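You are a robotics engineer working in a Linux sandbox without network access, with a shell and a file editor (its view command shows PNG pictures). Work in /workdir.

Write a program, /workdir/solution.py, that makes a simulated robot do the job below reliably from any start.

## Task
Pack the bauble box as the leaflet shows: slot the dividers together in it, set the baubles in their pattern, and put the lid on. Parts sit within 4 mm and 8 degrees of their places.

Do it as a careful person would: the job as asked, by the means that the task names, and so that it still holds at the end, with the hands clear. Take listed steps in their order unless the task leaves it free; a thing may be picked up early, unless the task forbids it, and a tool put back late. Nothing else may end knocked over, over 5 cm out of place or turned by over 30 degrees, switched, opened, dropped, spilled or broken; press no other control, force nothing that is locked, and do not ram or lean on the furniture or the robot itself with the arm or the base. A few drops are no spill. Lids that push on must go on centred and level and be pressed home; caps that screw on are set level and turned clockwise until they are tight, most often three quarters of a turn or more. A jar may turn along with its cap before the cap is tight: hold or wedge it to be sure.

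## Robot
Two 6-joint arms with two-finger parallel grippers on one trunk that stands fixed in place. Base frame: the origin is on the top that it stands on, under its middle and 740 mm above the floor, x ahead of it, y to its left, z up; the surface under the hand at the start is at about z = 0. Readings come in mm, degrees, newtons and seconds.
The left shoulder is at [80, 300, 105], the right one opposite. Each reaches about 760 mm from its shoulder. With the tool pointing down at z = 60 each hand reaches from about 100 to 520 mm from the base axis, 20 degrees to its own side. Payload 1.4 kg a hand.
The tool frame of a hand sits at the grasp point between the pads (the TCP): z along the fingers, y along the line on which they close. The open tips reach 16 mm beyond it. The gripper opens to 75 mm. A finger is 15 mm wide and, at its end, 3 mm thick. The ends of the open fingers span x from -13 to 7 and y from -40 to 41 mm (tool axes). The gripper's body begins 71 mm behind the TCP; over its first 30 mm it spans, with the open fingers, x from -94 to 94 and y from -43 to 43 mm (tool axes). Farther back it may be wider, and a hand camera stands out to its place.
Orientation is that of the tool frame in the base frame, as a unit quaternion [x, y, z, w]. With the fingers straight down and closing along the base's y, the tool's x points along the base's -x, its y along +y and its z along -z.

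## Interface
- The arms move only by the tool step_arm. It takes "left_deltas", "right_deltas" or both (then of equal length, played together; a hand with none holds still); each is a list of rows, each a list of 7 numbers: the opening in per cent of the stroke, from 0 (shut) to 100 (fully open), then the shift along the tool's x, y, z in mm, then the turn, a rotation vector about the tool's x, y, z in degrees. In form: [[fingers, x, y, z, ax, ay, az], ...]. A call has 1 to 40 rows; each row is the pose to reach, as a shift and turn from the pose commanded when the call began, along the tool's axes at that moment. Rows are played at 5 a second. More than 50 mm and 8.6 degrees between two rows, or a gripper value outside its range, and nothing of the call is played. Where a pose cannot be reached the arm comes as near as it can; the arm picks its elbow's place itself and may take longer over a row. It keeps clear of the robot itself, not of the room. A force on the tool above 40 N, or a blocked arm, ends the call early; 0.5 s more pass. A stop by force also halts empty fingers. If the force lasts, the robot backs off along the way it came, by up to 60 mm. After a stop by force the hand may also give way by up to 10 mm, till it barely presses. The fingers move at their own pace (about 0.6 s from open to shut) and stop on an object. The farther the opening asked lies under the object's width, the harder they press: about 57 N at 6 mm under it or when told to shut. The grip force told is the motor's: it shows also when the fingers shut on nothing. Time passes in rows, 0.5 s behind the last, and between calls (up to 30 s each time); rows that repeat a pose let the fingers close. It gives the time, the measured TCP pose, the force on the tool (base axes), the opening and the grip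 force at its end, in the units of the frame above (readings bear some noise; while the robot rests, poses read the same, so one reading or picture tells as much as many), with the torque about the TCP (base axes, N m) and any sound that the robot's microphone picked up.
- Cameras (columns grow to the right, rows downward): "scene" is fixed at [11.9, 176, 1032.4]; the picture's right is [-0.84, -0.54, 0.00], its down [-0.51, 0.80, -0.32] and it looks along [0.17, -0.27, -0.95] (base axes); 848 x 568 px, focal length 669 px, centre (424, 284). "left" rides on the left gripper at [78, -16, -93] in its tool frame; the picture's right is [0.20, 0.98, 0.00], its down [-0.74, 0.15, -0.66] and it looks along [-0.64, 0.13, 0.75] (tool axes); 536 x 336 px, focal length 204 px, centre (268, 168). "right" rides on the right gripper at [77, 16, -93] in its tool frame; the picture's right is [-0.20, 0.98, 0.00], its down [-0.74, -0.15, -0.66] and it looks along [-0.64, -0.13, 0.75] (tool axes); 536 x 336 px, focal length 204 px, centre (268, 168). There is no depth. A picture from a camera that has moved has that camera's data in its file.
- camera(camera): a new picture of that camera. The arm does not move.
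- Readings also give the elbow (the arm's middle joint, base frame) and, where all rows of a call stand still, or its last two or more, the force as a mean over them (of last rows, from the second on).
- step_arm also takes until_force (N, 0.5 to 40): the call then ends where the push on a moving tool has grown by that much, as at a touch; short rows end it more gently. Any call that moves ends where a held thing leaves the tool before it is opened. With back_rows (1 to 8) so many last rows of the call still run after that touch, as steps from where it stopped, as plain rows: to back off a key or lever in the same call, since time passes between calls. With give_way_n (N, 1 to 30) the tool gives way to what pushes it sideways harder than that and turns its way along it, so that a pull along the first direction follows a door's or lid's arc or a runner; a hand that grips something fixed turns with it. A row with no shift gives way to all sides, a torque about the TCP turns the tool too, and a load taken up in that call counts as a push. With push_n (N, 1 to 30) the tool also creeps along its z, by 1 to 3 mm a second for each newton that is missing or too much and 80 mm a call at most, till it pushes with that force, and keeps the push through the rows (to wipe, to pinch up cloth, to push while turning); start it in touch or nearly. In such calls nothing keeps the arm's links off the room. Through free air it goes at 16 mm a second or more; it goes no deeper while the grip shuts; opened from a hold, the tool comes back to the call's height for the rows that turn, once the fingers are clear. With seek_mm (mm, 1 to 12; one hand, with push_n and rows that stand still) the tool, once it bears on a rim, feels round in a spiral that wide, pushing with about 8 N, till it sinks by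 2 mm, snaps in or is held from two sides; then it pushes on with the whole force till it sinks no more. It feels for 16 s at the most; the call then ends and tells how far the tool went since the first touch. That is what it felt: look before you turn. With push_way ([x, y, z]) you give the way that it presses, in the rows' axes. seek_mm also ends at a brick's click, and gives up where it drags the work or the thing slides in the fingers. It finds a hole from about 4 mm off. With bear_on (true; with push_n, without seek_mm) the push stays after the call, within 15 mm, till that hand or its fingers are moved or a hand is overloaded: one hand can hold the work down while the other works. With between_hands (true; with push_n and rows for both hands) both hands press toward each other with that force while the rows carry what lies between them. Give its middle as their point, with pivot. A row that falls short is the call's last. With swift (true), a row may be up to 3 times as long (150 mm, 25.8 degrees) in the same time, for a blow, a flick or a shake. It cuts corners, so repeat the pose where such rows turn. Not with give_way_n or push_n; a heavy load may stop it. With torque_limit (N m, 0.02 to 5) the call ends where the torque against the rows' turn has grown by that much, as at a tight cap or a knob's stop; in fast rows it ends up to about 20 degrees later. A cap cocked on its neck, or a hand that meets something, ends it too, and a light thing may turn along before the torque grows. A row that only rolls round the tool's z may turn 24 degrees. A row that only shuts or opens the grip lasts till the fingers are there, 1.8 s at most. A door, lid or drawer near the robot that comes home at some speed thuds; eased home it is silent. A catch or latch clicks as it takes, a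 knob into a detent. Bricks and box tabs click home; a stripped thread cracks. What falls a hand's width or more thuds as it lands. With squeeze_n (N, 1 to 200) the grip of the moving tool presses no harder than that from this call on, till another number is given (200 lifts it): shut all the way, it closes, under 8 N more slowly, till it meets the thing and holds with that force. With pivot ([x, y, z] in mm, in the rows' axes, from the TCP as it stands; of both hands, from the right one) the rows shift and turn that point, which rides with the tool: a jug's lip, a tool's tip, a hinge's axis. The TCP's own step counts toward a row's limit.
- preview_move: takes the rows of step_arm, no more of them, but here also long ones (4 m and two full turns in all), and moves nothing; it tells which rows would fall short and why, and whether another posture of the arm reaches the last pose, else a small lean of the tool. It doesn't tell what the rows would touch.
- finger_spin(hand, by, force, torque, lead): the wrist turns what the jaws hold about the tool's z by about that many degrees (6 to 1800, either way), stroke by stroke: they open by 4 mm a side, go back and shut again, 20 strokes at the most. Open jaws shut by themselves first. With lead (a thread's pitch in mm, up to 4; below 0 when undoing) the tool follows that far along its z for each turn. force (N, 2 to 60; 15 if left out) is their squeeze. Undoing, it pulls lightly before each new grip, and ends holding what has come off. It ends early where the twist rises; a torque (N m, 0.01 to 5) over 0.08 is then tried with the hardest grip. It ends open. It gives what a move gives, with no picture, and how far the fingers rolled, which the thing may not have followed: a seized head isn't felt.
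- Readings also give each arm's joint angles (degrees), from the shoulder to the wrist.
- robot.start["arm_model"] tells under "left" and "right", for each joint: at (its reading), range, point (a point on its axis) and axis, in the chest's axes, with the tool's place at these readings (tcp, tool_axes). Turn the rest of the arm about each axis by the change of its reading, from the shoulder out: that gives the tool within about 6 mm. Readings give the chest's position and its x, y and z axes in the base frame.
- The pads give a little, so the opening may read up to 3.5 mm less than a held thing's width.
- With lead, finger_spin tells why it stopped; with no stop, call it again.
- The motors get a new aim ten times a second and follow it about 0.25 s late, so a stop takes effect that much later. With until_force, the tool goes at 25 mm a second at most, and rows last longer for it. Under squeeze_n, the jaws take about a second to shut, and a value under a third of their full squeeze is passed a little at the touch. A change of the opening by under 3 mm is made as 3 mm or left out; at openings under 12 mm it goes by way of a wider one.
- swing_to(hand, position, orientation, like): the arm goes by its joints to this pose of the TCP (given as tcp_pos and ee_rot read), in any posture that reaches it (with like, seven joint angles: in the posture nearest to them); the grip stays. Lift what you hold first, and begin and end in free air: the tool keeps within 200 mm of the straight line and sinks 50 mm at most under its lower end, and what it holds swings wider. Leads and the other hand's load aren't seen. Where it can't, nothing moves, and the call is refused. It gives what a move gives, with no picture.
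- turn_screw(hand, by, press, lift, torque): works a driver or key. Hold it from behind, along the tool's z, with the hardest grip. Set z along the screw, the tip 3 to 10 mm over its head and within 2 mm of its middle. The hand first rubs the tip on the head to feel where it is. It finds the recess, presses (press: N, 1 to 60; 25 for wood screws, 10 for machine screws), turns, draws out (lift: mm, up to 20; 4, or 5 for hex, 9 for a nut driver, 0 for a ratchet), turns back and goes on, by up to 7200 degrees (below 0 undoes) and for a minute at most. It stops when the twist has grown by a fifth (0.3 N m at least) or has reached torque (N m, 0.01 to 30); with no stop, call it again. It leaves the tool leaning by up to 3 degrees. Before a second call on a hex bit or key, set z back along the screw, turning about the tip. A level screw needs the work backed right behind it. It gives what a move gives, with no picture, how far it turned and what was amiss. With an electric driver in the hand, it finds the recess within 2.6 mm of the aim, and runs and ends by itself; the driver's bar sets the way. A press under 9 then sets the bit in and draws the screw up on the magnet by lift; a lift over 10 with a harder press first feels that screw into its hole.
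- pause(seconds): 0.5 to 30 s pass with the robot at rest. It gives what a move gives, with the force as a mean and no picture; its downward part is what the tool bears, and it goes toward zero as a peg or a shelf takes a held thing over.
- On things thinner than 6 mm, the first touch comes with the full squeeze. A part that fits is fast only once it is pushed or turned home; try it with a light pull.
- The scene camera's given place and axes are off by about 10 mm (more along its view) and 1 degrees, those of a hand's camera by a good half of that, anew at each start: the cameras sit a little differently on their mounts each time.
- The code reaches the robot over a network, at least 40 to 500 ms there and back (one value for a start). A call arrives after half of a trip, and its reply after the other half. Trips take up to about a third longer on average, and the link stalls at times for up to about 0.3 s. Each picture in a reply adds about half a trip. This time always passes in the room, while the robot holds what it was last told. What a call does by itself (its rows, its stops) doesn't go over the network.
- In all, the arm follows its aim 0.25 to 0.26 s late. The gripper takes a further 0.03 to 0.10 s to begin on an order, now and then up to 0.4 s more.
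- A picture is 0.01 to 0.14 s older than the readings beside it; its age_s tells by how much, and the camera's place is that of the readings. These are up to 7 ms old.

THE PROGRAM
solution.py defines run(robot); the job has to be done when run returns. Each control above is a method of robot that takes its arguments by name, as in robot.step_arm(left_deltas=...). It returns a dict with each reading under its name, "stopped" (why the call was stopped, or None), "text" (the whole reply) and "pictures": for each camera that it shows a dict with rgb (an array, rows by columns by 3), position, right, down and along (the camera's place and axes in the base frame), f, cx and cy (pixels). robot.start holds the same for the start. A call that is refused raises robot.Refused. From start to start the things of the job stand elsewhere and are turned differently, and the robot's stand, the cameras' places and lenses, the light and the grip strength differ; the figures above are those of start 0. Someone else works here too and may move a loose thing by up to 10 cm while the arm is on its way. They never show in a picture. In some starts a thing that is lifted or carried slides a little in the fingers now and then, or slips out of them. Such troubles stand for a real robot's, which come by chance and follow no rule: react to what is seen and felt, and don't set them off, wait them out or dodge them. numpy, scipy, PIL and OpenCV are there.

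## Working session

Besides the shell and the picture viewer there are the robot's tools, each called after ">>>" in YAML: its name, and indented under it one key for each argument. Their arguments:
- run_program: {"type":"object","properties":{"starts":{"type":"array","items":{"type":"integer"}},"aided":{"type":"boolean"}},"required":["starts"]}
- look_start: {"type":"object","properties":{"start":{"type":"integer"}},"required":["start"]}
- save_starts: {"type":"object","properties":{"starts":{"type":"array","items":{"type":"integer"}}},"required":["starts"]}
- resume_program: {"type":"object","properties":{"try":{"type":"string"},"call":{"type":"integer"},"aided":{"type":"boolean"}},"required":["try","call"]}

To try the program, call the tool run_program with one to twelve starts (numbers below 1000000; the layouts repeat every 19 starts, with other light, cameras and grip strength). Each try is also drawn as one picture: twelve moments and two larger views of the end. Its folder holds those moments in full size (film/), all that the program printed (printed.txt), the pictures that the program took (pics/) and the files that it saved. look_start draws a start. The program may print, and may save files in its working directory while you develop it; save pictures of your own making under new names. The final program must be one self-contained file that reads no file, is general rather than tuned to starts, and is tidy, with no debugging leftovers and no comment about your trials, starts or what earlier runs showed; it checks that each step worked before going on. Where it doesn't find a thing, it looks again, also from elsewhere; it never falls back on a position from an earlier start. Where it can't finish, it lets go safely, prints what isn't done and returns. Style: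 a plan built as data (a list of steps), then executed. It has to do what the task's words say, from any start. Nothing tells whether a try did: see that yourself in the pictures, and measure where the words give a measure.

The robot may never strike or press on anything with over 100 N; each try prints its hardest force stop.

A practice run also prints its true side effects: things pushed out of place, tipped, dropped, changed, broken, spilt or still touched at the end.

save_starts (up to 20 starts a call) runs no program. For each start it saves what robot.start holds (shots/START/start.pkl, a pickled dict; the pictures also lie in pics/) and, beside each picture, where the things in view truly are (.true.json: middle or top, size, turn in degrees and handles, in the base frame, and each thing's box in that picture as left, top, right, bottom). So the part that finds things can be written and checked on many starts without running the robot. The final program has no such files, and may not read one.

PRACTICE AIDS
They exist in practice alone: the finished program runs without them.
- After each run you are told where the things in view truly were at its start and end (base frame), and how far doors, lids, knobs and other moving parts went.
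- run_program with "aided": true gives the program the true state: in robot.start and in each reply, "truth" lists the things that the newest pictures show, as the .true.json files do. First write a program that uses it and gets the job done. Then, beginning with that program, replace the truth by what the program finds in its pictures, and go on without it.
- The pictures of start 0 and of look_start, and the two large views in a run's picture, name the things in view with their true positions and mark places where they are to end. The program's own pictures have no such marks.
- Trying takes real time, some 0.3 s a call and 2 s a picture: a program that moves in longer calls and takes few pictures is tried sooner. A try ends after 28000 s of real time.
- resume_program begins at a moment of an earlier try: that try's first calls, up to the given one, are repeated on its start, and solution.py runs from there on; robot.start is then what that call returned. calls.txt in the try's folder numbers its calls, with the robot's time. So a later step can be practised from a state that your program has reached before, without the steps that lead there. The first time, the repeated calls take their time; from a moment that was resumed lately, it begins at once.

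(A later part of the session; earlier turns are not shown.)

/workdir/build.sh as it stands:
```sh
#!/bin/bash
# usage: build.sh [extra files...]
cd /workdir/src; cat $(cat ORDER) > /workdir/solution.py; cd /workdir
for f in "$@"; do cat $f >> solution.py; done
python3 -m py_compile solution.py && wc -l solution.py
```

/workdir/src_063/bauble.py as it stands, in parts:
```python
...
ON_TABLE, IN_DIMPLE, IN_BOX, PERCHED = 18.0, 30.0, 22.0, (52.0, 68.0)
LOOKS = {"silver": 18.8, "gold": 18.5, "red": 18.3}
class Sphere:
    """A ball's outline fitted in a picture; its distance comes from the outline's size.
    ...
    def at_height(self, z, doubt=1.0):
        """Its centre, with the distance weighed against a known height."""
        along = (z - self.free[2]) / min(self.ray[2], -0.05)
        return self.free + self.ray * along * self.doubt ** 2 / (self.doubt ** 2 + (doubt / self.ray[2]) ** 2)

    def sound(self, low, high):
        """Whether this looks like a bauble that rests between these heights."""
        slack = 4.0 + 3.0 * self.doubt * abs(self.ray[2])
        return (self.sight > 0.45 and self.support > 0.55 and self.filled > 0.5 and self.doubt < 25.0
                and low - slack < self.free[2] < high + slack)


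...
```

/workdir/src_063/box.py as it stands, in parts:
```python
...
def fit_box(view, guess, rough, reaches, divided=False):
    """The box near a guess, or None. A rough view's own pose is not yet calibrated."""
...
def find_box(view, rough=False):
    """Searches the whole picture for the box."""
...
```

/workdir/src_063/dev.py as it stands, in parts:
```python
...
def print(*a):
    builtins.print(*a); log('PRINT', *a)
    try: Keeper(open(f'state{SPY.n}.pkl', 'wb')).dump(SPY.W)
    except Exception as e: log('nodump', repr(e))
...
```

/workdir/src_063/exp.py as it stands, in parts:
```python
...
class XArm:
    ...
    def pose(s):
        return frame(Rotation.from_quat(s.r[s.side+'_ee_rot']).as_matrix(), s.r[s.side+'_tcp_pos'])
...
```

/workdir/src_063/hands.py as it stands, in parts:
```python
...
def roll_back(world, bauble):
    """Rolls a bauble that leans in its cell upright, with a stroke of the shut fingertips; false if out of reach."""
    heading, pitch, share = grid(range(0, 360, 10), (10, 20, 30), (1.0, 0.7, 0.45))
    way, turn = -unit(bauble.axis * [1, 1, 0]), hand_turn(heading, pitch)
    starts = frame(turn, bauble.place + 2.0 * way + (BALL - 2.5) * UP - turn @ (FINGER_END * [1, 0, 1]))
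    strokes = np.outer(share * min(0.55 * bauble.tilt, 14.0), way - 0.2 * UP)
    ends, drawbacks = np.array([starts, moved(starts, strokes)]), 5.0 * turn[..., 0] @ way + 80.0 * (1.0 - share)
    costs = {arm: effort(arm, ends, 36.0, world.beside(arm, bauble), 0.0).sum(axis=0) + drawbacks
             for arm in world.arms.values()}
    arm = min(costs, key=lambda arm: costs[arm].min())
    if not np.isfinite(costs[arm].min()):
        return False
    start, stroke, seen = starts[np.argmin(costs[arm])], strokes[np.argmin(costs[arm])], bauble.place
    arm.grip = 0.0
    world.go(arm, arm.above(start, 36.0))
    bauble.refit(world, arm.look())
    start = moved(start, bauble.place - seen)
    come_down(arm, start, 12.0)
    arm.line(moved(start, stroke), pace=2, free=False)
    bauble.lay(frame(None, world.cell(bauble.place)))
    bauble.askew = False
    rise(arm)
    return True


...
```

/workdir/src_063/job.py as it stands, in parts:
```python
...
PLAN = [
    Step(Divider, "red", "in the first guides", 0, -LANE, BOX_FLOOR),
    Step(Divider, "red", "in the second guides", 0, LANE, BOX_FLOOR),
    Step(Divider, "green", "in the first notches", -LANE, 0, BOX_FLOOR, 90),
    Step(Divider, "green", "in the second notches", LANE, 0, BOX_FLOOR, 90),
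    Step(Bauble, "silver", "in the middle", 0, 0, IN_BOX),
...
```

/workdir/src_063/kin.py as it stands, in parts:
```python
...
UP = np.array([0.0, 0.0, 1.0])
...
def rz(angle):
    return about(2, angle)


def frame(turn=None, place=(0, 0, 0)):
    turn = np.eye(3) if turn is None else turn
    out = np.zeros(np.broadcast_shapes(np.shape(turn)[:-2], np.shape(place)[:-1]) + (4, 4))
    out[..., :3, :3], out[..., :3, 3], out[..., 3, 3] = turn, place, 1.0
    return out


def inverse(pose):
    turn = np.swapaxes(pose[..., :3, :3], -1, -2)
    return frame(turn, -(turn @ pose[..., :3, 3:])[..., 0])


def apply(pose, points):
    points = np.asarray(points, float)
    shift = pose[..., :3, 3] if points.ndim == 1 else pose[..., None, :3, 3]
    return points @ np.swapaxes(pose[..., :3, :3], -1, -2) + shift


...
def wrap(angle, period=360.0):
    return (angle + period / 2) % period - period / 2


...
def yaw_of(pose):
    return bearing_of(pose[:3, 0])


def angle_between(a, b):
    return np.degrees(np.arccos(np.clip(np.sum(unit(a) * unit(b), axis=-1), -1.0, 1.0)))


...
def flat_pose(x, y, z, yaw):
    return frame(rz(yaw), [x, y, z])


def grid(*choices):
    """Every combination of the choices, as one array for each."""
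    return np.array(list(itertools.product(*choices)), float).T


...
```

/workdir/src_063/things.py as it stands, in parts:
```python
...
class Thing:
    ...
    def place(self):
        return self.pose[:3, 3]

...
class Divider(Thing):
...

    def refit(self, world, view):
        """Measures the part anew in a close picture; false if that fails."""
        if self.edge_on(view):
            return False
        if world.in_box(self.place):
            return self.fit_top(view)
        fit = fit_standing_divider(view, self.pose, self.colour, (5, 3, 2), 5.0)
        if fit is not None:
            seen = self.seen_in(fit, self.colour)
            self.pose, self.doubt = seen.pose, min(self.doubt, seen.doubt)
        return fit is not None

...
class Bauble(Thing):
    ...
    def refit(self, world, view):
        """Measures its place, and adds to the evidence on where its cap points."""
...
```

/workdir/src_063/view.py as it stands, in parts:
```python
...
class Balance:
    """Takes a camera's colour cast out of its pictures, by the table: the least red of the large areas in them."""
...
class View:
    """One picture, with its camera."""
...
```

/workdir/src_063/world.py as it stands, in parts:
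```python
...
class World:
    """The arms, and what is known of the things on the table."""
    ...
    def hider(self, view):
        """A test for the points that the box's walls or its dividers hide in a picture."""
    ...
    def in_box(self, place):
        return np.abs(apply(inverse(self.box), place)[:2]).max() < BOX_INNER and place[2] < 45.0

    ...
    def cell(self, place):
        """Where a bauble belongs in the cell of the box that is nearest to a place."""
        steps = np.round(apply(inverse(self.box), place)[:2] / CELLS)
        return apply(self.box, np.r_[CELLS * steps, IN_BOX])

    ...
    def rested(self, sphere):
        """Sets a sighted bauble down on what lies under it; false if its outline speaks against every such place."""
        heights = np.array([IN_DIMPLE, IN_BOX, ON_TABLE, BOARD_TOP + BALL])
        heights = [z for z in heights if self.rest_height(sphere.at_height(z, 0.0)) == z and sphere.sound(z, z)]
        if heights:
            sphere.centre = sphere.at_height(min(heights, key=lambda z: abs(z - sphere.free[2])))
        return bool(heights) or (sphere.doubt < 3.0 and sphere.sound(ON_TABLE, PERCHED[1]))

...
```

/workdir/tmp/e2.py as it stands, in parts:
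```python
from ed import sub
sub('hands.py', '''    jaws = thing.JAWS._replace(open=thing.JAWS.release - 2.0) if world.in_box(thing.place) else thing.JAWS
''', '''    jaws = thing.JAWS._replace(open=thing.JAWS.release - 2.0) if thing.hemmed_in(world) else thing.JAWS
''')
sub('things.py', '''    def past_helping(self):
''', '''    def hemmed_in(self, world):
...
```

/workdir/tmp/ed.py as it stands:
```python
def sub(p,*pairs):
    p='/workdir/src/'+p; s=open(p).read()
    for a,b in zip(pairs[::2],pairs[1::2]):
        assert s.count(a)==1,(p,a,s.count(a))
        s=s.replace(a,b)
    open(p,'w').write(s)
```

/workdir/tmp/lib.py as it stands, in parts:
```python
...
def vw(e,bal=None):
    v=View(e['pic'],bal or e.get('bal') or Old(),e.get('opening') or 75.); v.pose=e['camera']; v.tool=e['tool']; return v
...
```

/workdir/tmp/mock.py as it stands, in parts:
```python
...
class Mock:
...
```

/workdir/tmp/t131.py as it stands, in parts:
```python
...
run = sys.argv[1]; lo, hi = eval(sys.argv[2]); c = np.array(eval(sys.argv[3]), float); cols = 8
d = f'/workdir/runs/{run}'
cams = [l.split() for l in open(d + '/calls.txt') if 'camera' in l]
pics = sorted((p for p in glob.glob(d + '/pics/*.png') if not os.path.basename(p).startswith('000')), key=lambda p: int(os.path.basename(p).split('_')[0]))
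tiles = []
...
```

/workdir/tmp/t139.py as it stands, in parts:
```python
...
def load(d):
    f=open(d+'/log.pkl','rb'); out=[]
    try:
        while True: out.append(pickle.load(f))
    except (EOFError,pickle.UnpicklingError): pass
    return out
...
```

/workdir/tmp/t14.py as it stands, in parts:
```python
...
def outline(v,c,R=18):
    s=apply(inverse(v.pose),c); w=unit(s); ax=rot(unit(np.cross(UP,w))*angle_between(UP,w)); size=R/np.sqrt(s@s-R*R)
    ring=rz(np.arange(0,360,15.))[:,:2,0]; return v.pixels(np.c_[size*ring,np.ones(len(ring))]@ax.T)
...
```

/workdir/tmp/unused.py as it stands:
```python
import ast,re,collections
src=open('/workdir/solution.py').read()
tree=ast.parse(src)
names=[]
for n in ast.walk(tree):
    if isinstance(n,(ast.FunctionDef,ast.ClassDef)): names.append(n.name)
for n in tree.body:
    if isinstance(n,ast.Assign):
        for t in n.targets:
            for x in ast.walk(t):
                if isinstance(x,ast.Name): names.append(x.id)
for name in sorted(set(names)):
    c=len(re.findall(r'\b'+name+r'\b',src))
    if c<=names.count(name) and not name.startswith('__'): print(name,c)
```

```bash
cd /workdir/tmp; grep -n "def picture_pose" -A6 ../src/view.py; cat > t132.py <<'E'
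from mock import *
run='063_start347'; d=f'/workdir/runs/{run}'
cams=[l.split() for l in open(d+'/calls.txt') if 'camera' in l]
pics=sorted((p for p in glob.glob(d+'/pics/*.png') if not os.path.basename(p).startswith('000')),key=lambda p:int(os.path.basename(p).split('_')[0]))
W=World(Mock(5),PLAN); W.box=flat_pose(349,54,0,82)
for s in PLAN[:4]: W.packed[s]=Divider(s.colour,W.box@s.place)
B={'left':Balance(),'right':Balance()}; cell=W.cell(np.array([392,46,22.]))
print(cell); V={}
for cam,p in zip(cams,pics):
    n=int(cam[0]); side=os.path.basename(p).split('_')[1][:-4]
    if n>521: break
    j=json.load(open(p.replace('.png','.json'))); j['rgb']=cv2.imread(p)[...,::-1]
    v=View(j,B[side],18. if n<367 or n in (402,428,488) else 1.)
    if n<358: continue
    fit=find_box(v,rough=True)
    if fit is None: print(n,'nobox'); continue
    pl=fit.place@frame(rz(90*np.round(wrap(82-yaw_of(fit.place))/90)))
    v.pose=W.box@inverse(pl)@v.pose
    f2=fit_box(v,W.box,True,(5,3,2),True)
    if f2 is not None: v.pose=W.box@inverse(f2.place)@v.pose
    V[n]=v
    out=[]
    for guess in (cell,np.array([390,43,22.])):
        b=Bauble('gold',frame(None,guess),3.0); s=Sphere(v,guess,'gold',0.3,W.hider(v),True); ok=W.rested(s)
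        r=b.refit(W,v); out.append(f'{r} rested {ok:d} sup {s.support:.2f} sight {s.sight:.2f} fill {s.filled:.2f} z {s.free[2]:.0f} at {(s.at_height(22,0)-cell)[:2].round(1)} -> {(b.place-cell)[:2].round(1)} tilt {b.tilt:.0f} ev {b.evidence.max():.1f}')
    print(n,side[0],f'{angle_between(v.pose[:3,3]-cell,UP):.0f}',*out,sep=' | ')
pickle.dump(V,open('v347.pkl','wb'))
E
python3 t132.py
```

```text
13:def picture_pose(picture):
14-    axes = np.column_stack([picture["right"], picture["down"], picture["along"]])
15-    return frame(Rotation.from_matrix(axes).as_matrix(), picture["position"])
16-
17-
18-class Balance:
19-    """Takes a camera's colour cast out of its pictures, by the table: the least red of the large areas in them."""
[395.54  47.46  22.  ]
358 | l | 6 | True rested 1 sup 0.90 sight 1.00 fill 1.04 z 27 at [3.7 1.1] -> [3.6 1.1] tilt 37 ev 1.6 | True rested 0 sup 0.38 sight 0.70 fill 0.67 z 33 at [-3.5 -5.1] -> [-5.5 -4.5] tilt 86 ev 1.0
360 | l | 4 | True rested 1 sup 0.83 sight 1.00 fill 1.05 z 27 at [3.9 1. ] -> [3.9 1. ] tilt 29 ev 2.3 | True rested 0 sup 0.31 sight 0.70 fill 0.78 z 29 at [-1.7 -3.6] -> [-5.5 -4.5] tilt 60 ev 1.5
362 | l | 16 | True rested 1 sup 0.91 sight 0.88 fill 1.07 z 26 at [3.7 1.4] -> [3.7 1.2] tilt 31 ev 1.8 | True rested 0 sup 0.51 sight 0.58 fill 0.76 z 34 at [-2.2 -2.6] -> [-5.5 -4.5] tilt 87 ev 1.1
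365 | l | 5 | True rested 1 sup 0.97 sight 1.00 fill 1.03 z 26 at [3.7 1.2] -> [3.6 1.1] tilt 29 ev 1.9 | True rested 0 sup 0.43 sight 0.70 fill 0.61 z 35 at [-4.  -5.1] -> [-5.5 -4.5] tilt 71 ev 1.1
367 | l | 46 | False rested 0 sup 0.92 sight 0.43 fill 0.64 z 26 at [3.9 1.7] -> [0. 0.] tilt 0 ev 0.0 | False rested 0 sup 0.38 sight 0.43 fill 0.64 z 11 at [ 3.3 -2.6] -> [-5.5 -4.5] tilt 0 ev 0.0
376 | l | 6 | True rested 1 sup 0.70 sight 1.00 fill 0.95 z 28 at [-4.3 -3.6] -> [-4.4 -3.6] tilt 0 ev 2.7 | True rested 1 sup 0.98 sight 0.70 fill 0.95 z 27 at [-4.3 -3.5] -> [-4.3 -3.5] tilt 0 ev 2.6
379 nobox
388 | r | 4 | True rested 1 sup 0.63 sight 1.00 fill 1.05 z 24 at [-5.5 -3.8] -> [-5.5 -3.8] tilt 55 ev 1.1 | True rested 1 sup 0.88 sight 0.70 fill 1.03 z 21 at [-6.1 -3.3] -> [-6.1 -3.3] tilt 54 ev 1.0
390 | r | 27 | True rested 1 sup 0.68 sight 0.68 fill 0.93 z 16 at [-3.5 -1.8] -> [-3.4 -1.7] tilt 0 ev 2.5 | True rested 1 sup 0.93 sight 0.47 fill 0.82 z 29 at [-4.6 -3.6] -> [-4.8 -3.7] tilt 0 ev 2.4
392 | r | 5 | True rested 1 sup 0.63 sight 1.00 fill 1.04 z 25 at [-5.3 -3.8] -> [-5.3 -3.8] tilt 0 ev 2.2 | True rested 1 sup 0.88 sight 0.70 fill 1.04 z 26 at [-5.2 -3.6] -> [-5.2 -3.6] tilt 0 ev 2.2
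394 | r | 6 | True rested 1 sup 0.63 sight 1.00 fill 1.00 z 16 at [-5.3 -3. ] -> [-5.3 -3. ] tilt 57 ev 1.2 | True rested 1 sup 0.79 sight 0.70 fill 0.97 z 21 at [-5.8 -3.2] -> [-5.8 -3.2] tilt 55 ev 1.3
396 | r | 24 | True rested 1 sup 0.73 sight 0.75 fill 0.89 z 26 at [-5.2 -3.1] -> [-5.2 -3.2] tilt 0 ev 2.6 | True rested 1 sup 0.93 sight 0.50 fill 0.86 z 27 at [-5.4 -3.2] -> [-5.3 -3.4] tilt 0 ev 2.5
402 | l | 5 | True rested 1 sup 0.58 sight 1.00 fill 0.93 z 25 at [-5.  -3.3] -> [-5.  -3.3] tilt 0 ev 2.8 | True rested 1 sup 0.83 sight 0.70 fill 0.93 z 25 at [-5.  -3.2] -> [-5.  -3.2] tilt 0 ev 2.8
405 nobox
413 | r | 4 | True rested 0 sup 0.52 sight 1.00 fill 1.05 z 14 at [-4.2 -3.2] -> [0. 0.] tilt 20 ev 1.2 | True rested 1 sup 0.90 sight 0.68 fill 1.04 z 26 at [-5.3 -4.1] -> [-5.3 -4.1] tilt 8 ev 1.3
415 | r | 5 | True rested 1 sup 0.68 sight 1.00 fill 0.99 z 19 at [-5.6 -3.7] -> [-5.6 -3.7] tilt 76 ev 1.1 | True rested 1 sup 0.81 sight 0.70 fill 0.97 z 21 at [-5.9 -3.7] -> [-5.9 -3.7] tilt 77 ev 1.1
417 | r | 22 | True rested 1 sup 0.69 sight 0.75 fill 1.00 z 15 at [-3.3 -2.5] -> [-3.3 -2.5] tilt 0 ev 2.2 | True rested 1 sup 0.66 sight 0.48 fill 0.92 z 23 at [-4.5 -3.4] -> [-4.5 -3.4] tilt 0 ev 2.1
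419 | r | 4 | True rested 0 sup 0.55 sight 1.00 fill 1.04 z 25 at [-5.4 -4.1] -> [0. 0.] tilt 18 ev 1.6 | True rested 1 sup 0.88 sight 0.68 fill 1.04 z 27 at [-5.3 -4. ] -> [-5.3 -4. ] tilt 0 ev 1.8
421 | r | 5 | True rested 1 sup 0.75 sight 1.00 fill 0.98 z 18 at [-5.8 -3.7] -> [-5.8 -3.7] tilt 0 ev 1.4 | True rested 1 sup 0.88 sight 0.70 fill 0.97 z 20 at [-5.9 -3.6] -> [-5.9 -3.6] tilt 0 ev 1.4
423 | r | 26 | True rested 1 sup 0.82 sight 0.73 fill 0.90 z 21 at [-5.7 -2.7] -> [-5.7 -2.7] tilt 0 ev 2.6 | True rested 1 sup 0.90 sight 0.50 fill 0.80 z 28 at [-5.6 -3.6] -> [-5.6 -3.8] tilt 0 ev 2.5
428 | l | 5 | True rested 0 sup 0.52 sight 1.00 fill 0.93 z 22 at [-4.9 -3.1] -> [0. 0.] tilt 17 ev 2.7 | True rested 1 sup 0.83 sight 0.68 fill 0.92 z 24 at [-5.1 -3.2] -> [-5.1 -3.2] tilt 0 ev 2.7
431 nobox
439 | r | 5 | True rested 1 sup 0.64 sight 0.98 fill 1.05 z 21 at [-4.3 -3.9] -> [-4.3 -3.9] tilt 7 ev 0.7 | True rested 1 sup 0.90 sight 0.67 fill 1.02 z 27 at [-4.7 -4.4] -> [-4.7 -4.3] tilt 7 ev 0.7
441 | r | 22 | True rested 1 sup 0.60 sight 0.80 fill 1.00 z 17 at [-3.1 -2.6] -> [-3.1 -2.5] tilt 6 ev 1.7 | True rested 1 sup 0.70 sight 0.50 fill 0.97 z 28 at [-4.6 -3.8] -> [-4.6 -3.8] tilt 0 ev 1.8
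443 | r | 49 | False rested 0 sup 0.65 sight 0.38 fill 0.58 z 12 at [0.9 0.6] -> [0. 0.] tilt 0 ev 0.0 | False rested 0 sup 0.74 sight 0.32 fill 0.46 z 25 at [-3.9 -3.1] -> [-5.5 -4.5] tilt 0 ev 0.0
451 | r | 4 | True rested 0 sup 0.55 sight 1.00 fill 1.05 z 25 at [-5.4 -4.6] -> [0. 0.] tilt 22 ev 1.6 | True rested 1 sup 0.83 sight 0.70 fill 1.03 z 22 at [-6.2 -4.5] -> [-6.2 -4.5] tilt 0 ev 1.6
453 | r | 6 | True rested 0 sup 0.55 sight 1.00 fill 1.01 z 14 at [-5.4 -4.2] -> [0. 0.] tilt 18 ev 1.9 | True rested 1 sup 0.83 sight 0.70 fill 0.96 z 23 at [-6.2 -4.3] -> [-6.2 -4.3] tilt 64 ev 1.1
455 | r | 51 | False rested 0 sup 0.59 sight 0.37 fill 0.59 z 8 at [3.7 0.2] -> [0. 0.] tilt 0 ev 0.0 | False rested 0 sup 0.58 sight 0.32 fill 0.69 z -4 at [6.  1.9] -> [-5.5 -4.5] tilt 0 ev 0.0
463 | r | 5 | True rested 0 sup 0.55 sight 0.92 fill 1.01 z 25 at [-5.  -5.3] -> [0. 0.] tilt 21 ev 0.7 | True rested 1 sup 0.95 sight 0.67 fill 1.02 z 26 at [-4.9 -5.4] -> [-4.9 -5.4] tilt 7 ev 0.7
465 | r | 22 | True rested 1 sup 0.61 sight 0.82 fill 1.00 z 16 at [-3.2 -2.8] -> [-3.1 -2.7] tilt 7 ev 1.8 | True rested 1 sup 0.70 sight 0.50 fill 0.97 z 25 at [-4.3 -3.8] -> [-4.4 -3.8] tilt 0 ev 1.8
468 | l | 46 | False rested 0 sup 0.65 sight 0.43 fill 0.61 z 3 at [-1.9 -2. ] -> [0. 0.] tilt 0 ev 0.0 | False rested 0 sup 0.69 sight 0.43 fill 0.55 z 23 at [-3.7 -5.1] -> [-5.5 -4.5] tilt 0 ev 0.0
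479 | l | 5 | True rested 0 sup 0.52 sight 1.00 fill 0.84 z 10 at [1.7 1.5] -> [0. 0.] tilt 17 ev 2.6 | True rested 1 sup 0.88 sight 0.68 fill 0.93 z 23 at [-5.1 -3.9] -> [-5.1 -3.9] tilt 0 ev 2.4
481 | l | 6 | True rested 1 sup 0.67 sight 1.00 fill 1.02 z 17 at [-6.2 -4.2] -> [-6.3 -4.3] tilt 0 ev 2.8 | True rested 1 sup 0.88 sight 0.68 fill 1.01 z 19 at [-6.2 -4.2] -> [-6.3 -4.3] tilt 0 ev 2.8
483 | l | 15 | True rested 1 sup 0.71 sight 0.92 fill 1.01 z 25 at [-5.3 -4.8] -> [-5.3 -4.9] tilt 0 ev 2.9 | True rested 1 sup 0.89 sight 0.60 fill 1.02 z 25 at [-5.3 -4.8] -> [-5.3 -4.8] tilt 0 ev 2.9
488 | l | 5 | True rested 0 sup 0.47 sight 1.00 fill 0.84 z 12 at [1.7 1.5] -> [0. 0.] tilt 17 ev 2.6 | True rested 1 sup 0.85 sight 0.68 fill 0.93 z 23 at [-5.1 -3.9] -> [-5.1 -3.9] tilt 0 ev 2.2
491 nobox
499 | r | 5 | True rested 1 sup 0.58 sight 1.00 fill 1.06 z 19 at [-4.  -4.7] -> [-4.  -4.7] tilt 9 ev 1.1 | True rested 1 sup 0.93 sight 0.68 fill 1.02 z 27 at [-4.8 -5.3] -> [-4.8 -5.3] tilt 8 ev 0.9
501 | r | 22 | True rested 1 sup 0.57 sight 0.82 fill 1.00 z 18 at [-3.2 -2.8] -> [-3.1 -2.8] tilt 7 ev 2.1 | True rested 1 sup 0.66 sight 0.48 fill 0.98 z 26 at [-4.5 -4. ] -> [-4.5 -4. ] tilt 0 ev 2.1
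503 nobox
511 | r | 4 | True rested 0 sup 0.43 sight 0.77 fill 0.61 z 28 at [5.1 3. ] -> [0. 0.] tilt 21 ev 1.4 | True rested 1 sup 0.71 sight 0.52 fill 1.05 z 27 at [-5.6 -5.1] -> [-5.6 -5.1] tilt 0 ev 1.5
513 | r | 5 | True rested 0 sup 0.52 sight 1.00 fill 0.77 z 26 at [1.8 0.3] -> [0. 0.] tilt 20 ev 2.1 | True rested 1 sup 0.88 sight 0.70 fill 0.98 z 20 at [-6.1 -5. ] -> [-6.1 -5. ] tilt 59 ev 1.1
515 | r | 23 | True rested 1 sup 0.66 sight 0.73 fill 1.02 z 9 at [-3.  -3.3] -> [-2.9 -3.2] tilt 5 ev 2.1 | True rested 1 sup 0.62 sight 0.48 fill 0.87 z 20 at [-5.9 -4.5] -> [-5.9 -4.5] tilt 0 ev 2.0
517 | r | 4 | True rested 0 sup 0.42 sight 0.92 fill 0.75 z 31 at [1.3 0.3] -> [0. 0.] tilt 20 ev 1.9 | True rested 1 sup 0.93 sight 0.68 fill 1.03 z 20 at [-6.5 -4.9] -> [-6.5 -4.9] tilt 0 ev 2.1
519 | r | 6 | True rested 0 sup 0.48 sight 1.00 fill 0.76 z 27 at [2.1 0.2] -> [0. 0.] tilt 20 ev 2.4 | True rested 1 sup 0.74 sight 0.70 fill 0.95 z 21 at [-6.3 -4.9] -> [-6.3 -4.9] tilt 0 ev 1.2
521 | r | 25 | True rested 1 sup 0.80 sight 0.75 fill 0.92 z 18 at [-5.9 -3.5] -> [-5.9 -3.3] tilt 0 ev 2.5 | True rested 1 sup 1.00 sight 0.50 fill 0.92 z 18 at [-6.  -3.5] -> [-6.  -3.4] tilt 0 ev 2.5
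```

```bash
cd /workdir/tmp; python3 - <<'E'
from ed import sub
sub('things.py', '''    def refit(self, world, view):
        """Measures its place, and adds to the evidence on where its cap points."""
        boxed = world.in_box(self.place)
        sphere = Sphere(view, self.place, self.colour, 0.3, world.hider(view), boxed)
''', '''    def outline(self, world, view):
        """Its ball in a picture. In a cell it may have rolled aside, so a poor fit from above is tried all round."""
        boxed, hidden = world.in_box(self.place), world.hider(view)
        sphere = Sphere(view, self.place, self.colour, 0.3, hidden, boxed)
        if boxed and sphere.support < 0.7 and angle_between(sphere.ray, -UP) < 20.0:
            guesses = world.cell(self.place) + grid((-4, 0, 4), (-4, 0, 4), (0,)).T @ world.box[:3, :3].T
            others = [Sphere(view, guess, self.colour, 0.3, hidden, boxed) for guess in guesses]
            others = [other for other in others if other.support > 0.7 and other.sound(IN_BOX, IN_BOX)]
            return max(others, key=lambda other: other.support, default=sphere)
        return sphere

    def refit(self, world, view):
        """Measures its place, and adds to the evidence on where its cap points."""
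        boxed, sphere = world.in_box(self.place), self.outline(world, view)
''')
sub('hands.py', '''    """Rolls a bauble that leans in its cell upright, with a stroke of the shut fingertips; false if out of reach."""
''', '''    """Rolls a bauble that leans in its cell upright, with a stroke of the shut fingertips; false if out of reach.

    If it has failed its check more than once, it still has to be lifted and set in anew.
    """
''')
sub('hands.py', "    bauble.askew = False\n", "    bauble.askew = bauble.failures > 1\n")
E
python3 t132.py | cut -d'|' -f1-4 | awk '{print}' | sed 's/rested.*->/->/' | grep -v nobox | awk '{printf "%s;  ", $0} NR%3==0{print ""}'
cat > t133.py <<'E'
from mock import *
import multiprocessing as mp
def one(path):
    out=[]; f=open(path,'rb'); B={c:Balance() for c in ('left','right','scene')}; W=World(Mock(5),PLAN)
    while True:
        try: e=pickle.load(f)
        except Exception: break
        if e.get('camera') is None: continue
        v=vw(e,B[e['cam']])
        if e['box'] is None or not e['truth'] or e['held'] or e['call']<200: continue
        T=[t for t in e['truth'] if t['name']=='bauble box']
        if not T: continue
        W.box=e['box']; W.packed={s:Divider(s.colour,W.box@s.place) for s in PLAN[:4]}
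        fit=fit_box(v,W.box,False,(10,5,3,2),True)
        if fit is None: continue
        W.box=fit.place; yaw=yaw_of(W.box); tb=flat_pose(*T[0]['centre'][:2],0,yaw+wrap(T[0]['yaw']-yaw,90))
        for t in e['truth']:
            if not t['name'].endswith('bauble') or t['tilt']>8: continue
            c=apply(inverse(tb),t['centre'])
            if np.abs(c[:2]).max()>60 or c[2]>30: continue
            p=apply(W.box,np.r_[c[:2],IN_BOX]); cell=W.cell(p)
            if angle_between(v.pose[:3,3]-p,UP)>20 or np.linalg.norm(v.pose[:3,3]-p)>300: continue
            col=t['name'].split()[0]; a=Sphere(v,cell,col,0.3,W.hider(v),True)
            if a.support>=0.7 or a.sight<0.45: out.append((col,0,0,0,0,0)); continue
            b=Bauble(col,frame(None,cell),3.).outline(W,v)
            ea=np.linalg.norm((a.centre if W.rested(a) else cell)[:2]-p[:2]); eb=np.linalg.norm((b.centre if W.rested(b) else cell)[:2]-p[:2])
            out.append((col,1,ea,eb,np.linalg.norm(p-cell),path.split('/')[2]+f" #{e['call']}"))
    return out
if __name__=='__main__':
    P=sorted(glob.glob('../runs/062_*/log.pkl')+glob.glob('../runs/054_*/log.pkl')+glob.glob('../runs/048_*/log.pkl')+glob.glob('../runs/043_*/log.pkl')); print(len(P))
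    R=sum(mp.Pool(6).map(one,P),[])
    for col in LOOKS:
        r=[x for x in R if x[0]==col]; m=[x for x in r if x[1]]
        print(col,len(r),len(m),*( [np.percentile([x[k] for x in m],[50,90,100]) for k in (2,3)] if m else []))
    for x in R:
        if x[1] and abs(x[3]-x[2])>1.5: print(x[0],np.round(x[2:5],1),x[5])
E
time timeout 200 python3 t133.py
```

```text
[395.54  47.46  22.  ];  358 | l | 6 | True -> [3.6 1.1] tilt 37 ev 1.6 ;  360 | l | 4 | True -> [3.9 1. ] tilt 29 ev 2.3 ;  
362 | l | 16 | True -> [3.7 1.2] tilt 31 ev 1.8 ;  365 | l | 5 | True -> [3.6 1.1] tilt 29 ev 1.9 ;  367 | l | 46 | False -> [0. 0.] tilt 0 ev 0.0 ;  
376 | l | 6 | True -> [-4.4 -3.6] tilt 0 ev 2.7 ;  388 | r | 4 | True -> [-5.3 -3.7] tilt 55 ev 1.0 ;  390 | r | 27 | True -> [-3.4 -1.7] tilt 0 ev 2.5 ;  
392 | r | 5 | True -> [-5.2 -3.6] tilt 0 ev 2.2 ;  394 | r | 6 | True -> [-5.4 -3.3] tilt 56 ev 1.3 ;  396 | r | 24 | True -> [-5.2 -3.2] tilt 0 ev 2.6 ;  
402 | l | 5 | True -> [-5.  -3.2] tilt 0 ev 2.8 ;  413 | r | 4 | True -> [-5.4 -4. ] tilt 8 ev 1.2 ;  415 | r | 5 | True -> [-5.6 -4.1] tilt 81 ev 1.1 ;  
417 | r | 22 | True -> [-3.3 -2.5] tilt 0 ev 2.2 ;  419 | r | 4 | True -> [-5.3 -4. ] tilt 0 ev 1.8 ;  421 | r | 5 | True -> [-5.8 -3.7] tilt 0 ev 1.4 ;  
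423 | r | 26 | True -> [-5.7 -2.7] tilt 0 ev 2.6 ;  428 | l | 5 | True -> [-5.1 -3.3] tilt 0 ev 2.6 ;  439 | r | 5 | True -> [-4.6 -4.3] tilt 7 ev 0.7 ;  
441 | r | 22 | True -> [-3.1 -2.5] tilt 6 ev 1.7 ;  443 | r | 49 | False -> [0. 0.] tilt 0 ev 0.0 ;  451 | r | 4 | True -> [-5.3 -4.8] tilt 6 ev 1.6 ;  
453 | r | 6 | True -> [-6.1 -4.2] tilt 73 ev 1.1 ;  455 | r | 51 | False -> [0. 0.] tilt 0 ev 0.0 ;  463 | r | 5 | True -> [-4.8 -5.3] tilt 7 ev 0.7 ;  
465 | r | 22 | True -> [-3.1 -2.7] tilt 7 ev 1.8 ;  468 | l | 46 | False -> [0. 0.] tilt 0 ev 0.0 ;  479 | l | 5 | True -> [-5.2 -4. ] tilt 0 ev 2.4 ;  
481 | l | 6 | True -> [-5.9 -4.3] tilt 0 ev 2.7 ;  483 | l | 15 | True -> [-5.3 -4.9] tilt 0 ev 2.9 ;  488 | l | 5 | True -> [-5.1 -3.9] tilt 0 ev 2.2 ;  
499 | r | 5 | True -> [-4.7 -5.3] tilt 8 ev 1.0 ;  501 | r | 22 | True -> [-3.1 -2.8] tilt 7 ev 2.1 ;  511 | r | 4 | True -> [0. 0.] tilt 21 ev 1.4 ;  
513 | r | 5 | True -> [-6.2 -5. ] tilt 59 ev 1.1 ;  515 | r | 23 | True -> [-2.9 -3.2] tilt 5 ev 2.1 ;  517 | r | 4 | True -> [-5.6 -5.4] tilt 0 ev 2.1 ;  
519 | r | 6 | True -> [-5.6 -5.4] tilt 0 ev 1.5 ;  521 | r | 25 | True -> [-5.9 -3.3] tilt 0 ev 2.5 ;  32
real	3m20.045s
user	0m1.073s
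sys	0m0.191s
```

```bash
cd /workdir/tmp; pkill -f t133.py; nproc; python3 - <<'E'
s=open('t133.py').read()
s=s.replace("        v=vw(e,B[e['cam']])\n        if e['box'] is None or not e['truth'] or e['held'] or e['call']<200: continue\n","        if e['call']<30: vw(e,B[e['cam']])\n        if e['box'] is None or not e['truth'] or e['held'] or e['call']<200 or np.linalg.norm((e['camera']-e['box'])[:2,3])>120: continue\n        v=vw(e,B[e['cam']])\n")
s=s.replace("    R=sum(mp.Pool(6).map(one,P),[])\n","    import time; t0=time.time(); R=[]\n    for p in P[::-1]:\n        if time.time()-t0<60: R+=one(p); print(p.split('/')[2],end=' ')\n    print()\n")
open('t133.py','w').write(s)
E
time timeout 120 python3 t133.py
```

```text
2
32
062_start328 062_start24 054_start305 054_start304 054_start303 054_start302 054_start301 054_start300 054_start226 054_start125 054_start1090 
silver 148 19 [1.41 2.83 2.97] [1.41 2.83 2.97]
gold 361 17 [0.69 1.4  3.23] [0.82 1.85 3.27]
red 196 26 [0.91 2.39 5.14] [0.77 1.99 5.14]
red [2.4 0.5 2.4] 054_start305 #472
red [2.4 0.8 2.4] 054_start305 #504
gold [0.3 2.1 0.6] 054_start301 #314
real	1m7.316s
user	1m4.038s
sys	0m1.960s
```

```bash
cd /workdir; ./build.sh; cp solution.py tmp/solution_064.py; rm -rf src_064; cp -r src src_064; awk 'length>120' solution.py; python3 tmp/unused.py; python3 -c "import solution"; grep -n "truth\|open(\|pickle\|imwrite\|TODO\|debug" solution.py; diff tmp/solution_063.py solution.py; cd tmp; timeout 100 python3 t44.py "[1]"
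```

```text
2568 solution.py
1612a1613,1623
>     def outline(self, world, view):
>         """Its ball in a picture. In a cell it may have rolled aside, so a poor fit from above is tried all round."""
>         boxed, hidden = world.in_box(self.place), world.hider(view)
>         sphere = Sphere(view, self.place, self.colour, 0.3, hidden, boxed)
>         if boxed and sphere.support < 0.7 and angle_between(sphere.ray, -UP) < 20.0:
>             guesses = world.cell(self.place) + grid((-4, 0, 4), (-4, 0, 4), (0,)).T @ world.box[:3, :3].T
>             others = [Sphere(view, guess, self.colour, 0.3, hidden, boxed) for guess in guesses]
>             others = [other for other in others if other.support > 0.7 and other.sound(IN_BOX, IN_BOX)]
>             return max(others, key=lambda other: other.support, default=sphere)
>         return sphere
> 
1615,1616c1626
<         boxed = world.in_box(self.place)
<         sphere = Sphere(view, self.place, self.colour, 0.3, world.hider(view), boxed)
---
>         boxed, sphere = world.in_box(self.place), self.outline(world, view)
2221c2231,2234
<     """Rolls a bauble that leans in its cell upright, with a stroke of the shut fingertips; false if out of reach."""
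---
>     """Rolls a bauble that leans in its cell upright, with a stroke of the shut fingertips; false if out of reach.
> 
>     If it has failed its check more than once, it still has to be lifted and set in anew.
>     """
2240c2253
<     bauble.askew = False
---
>     bauble.askew = bauble.failures > 1
1 [302. 149.] rL3 rL3 gL12 gR12 sL3 gL0 gL0 gR8 gR9 rR1 rL3 rL1 rR2 pL1 t 527 pics 83 cpu 10
```

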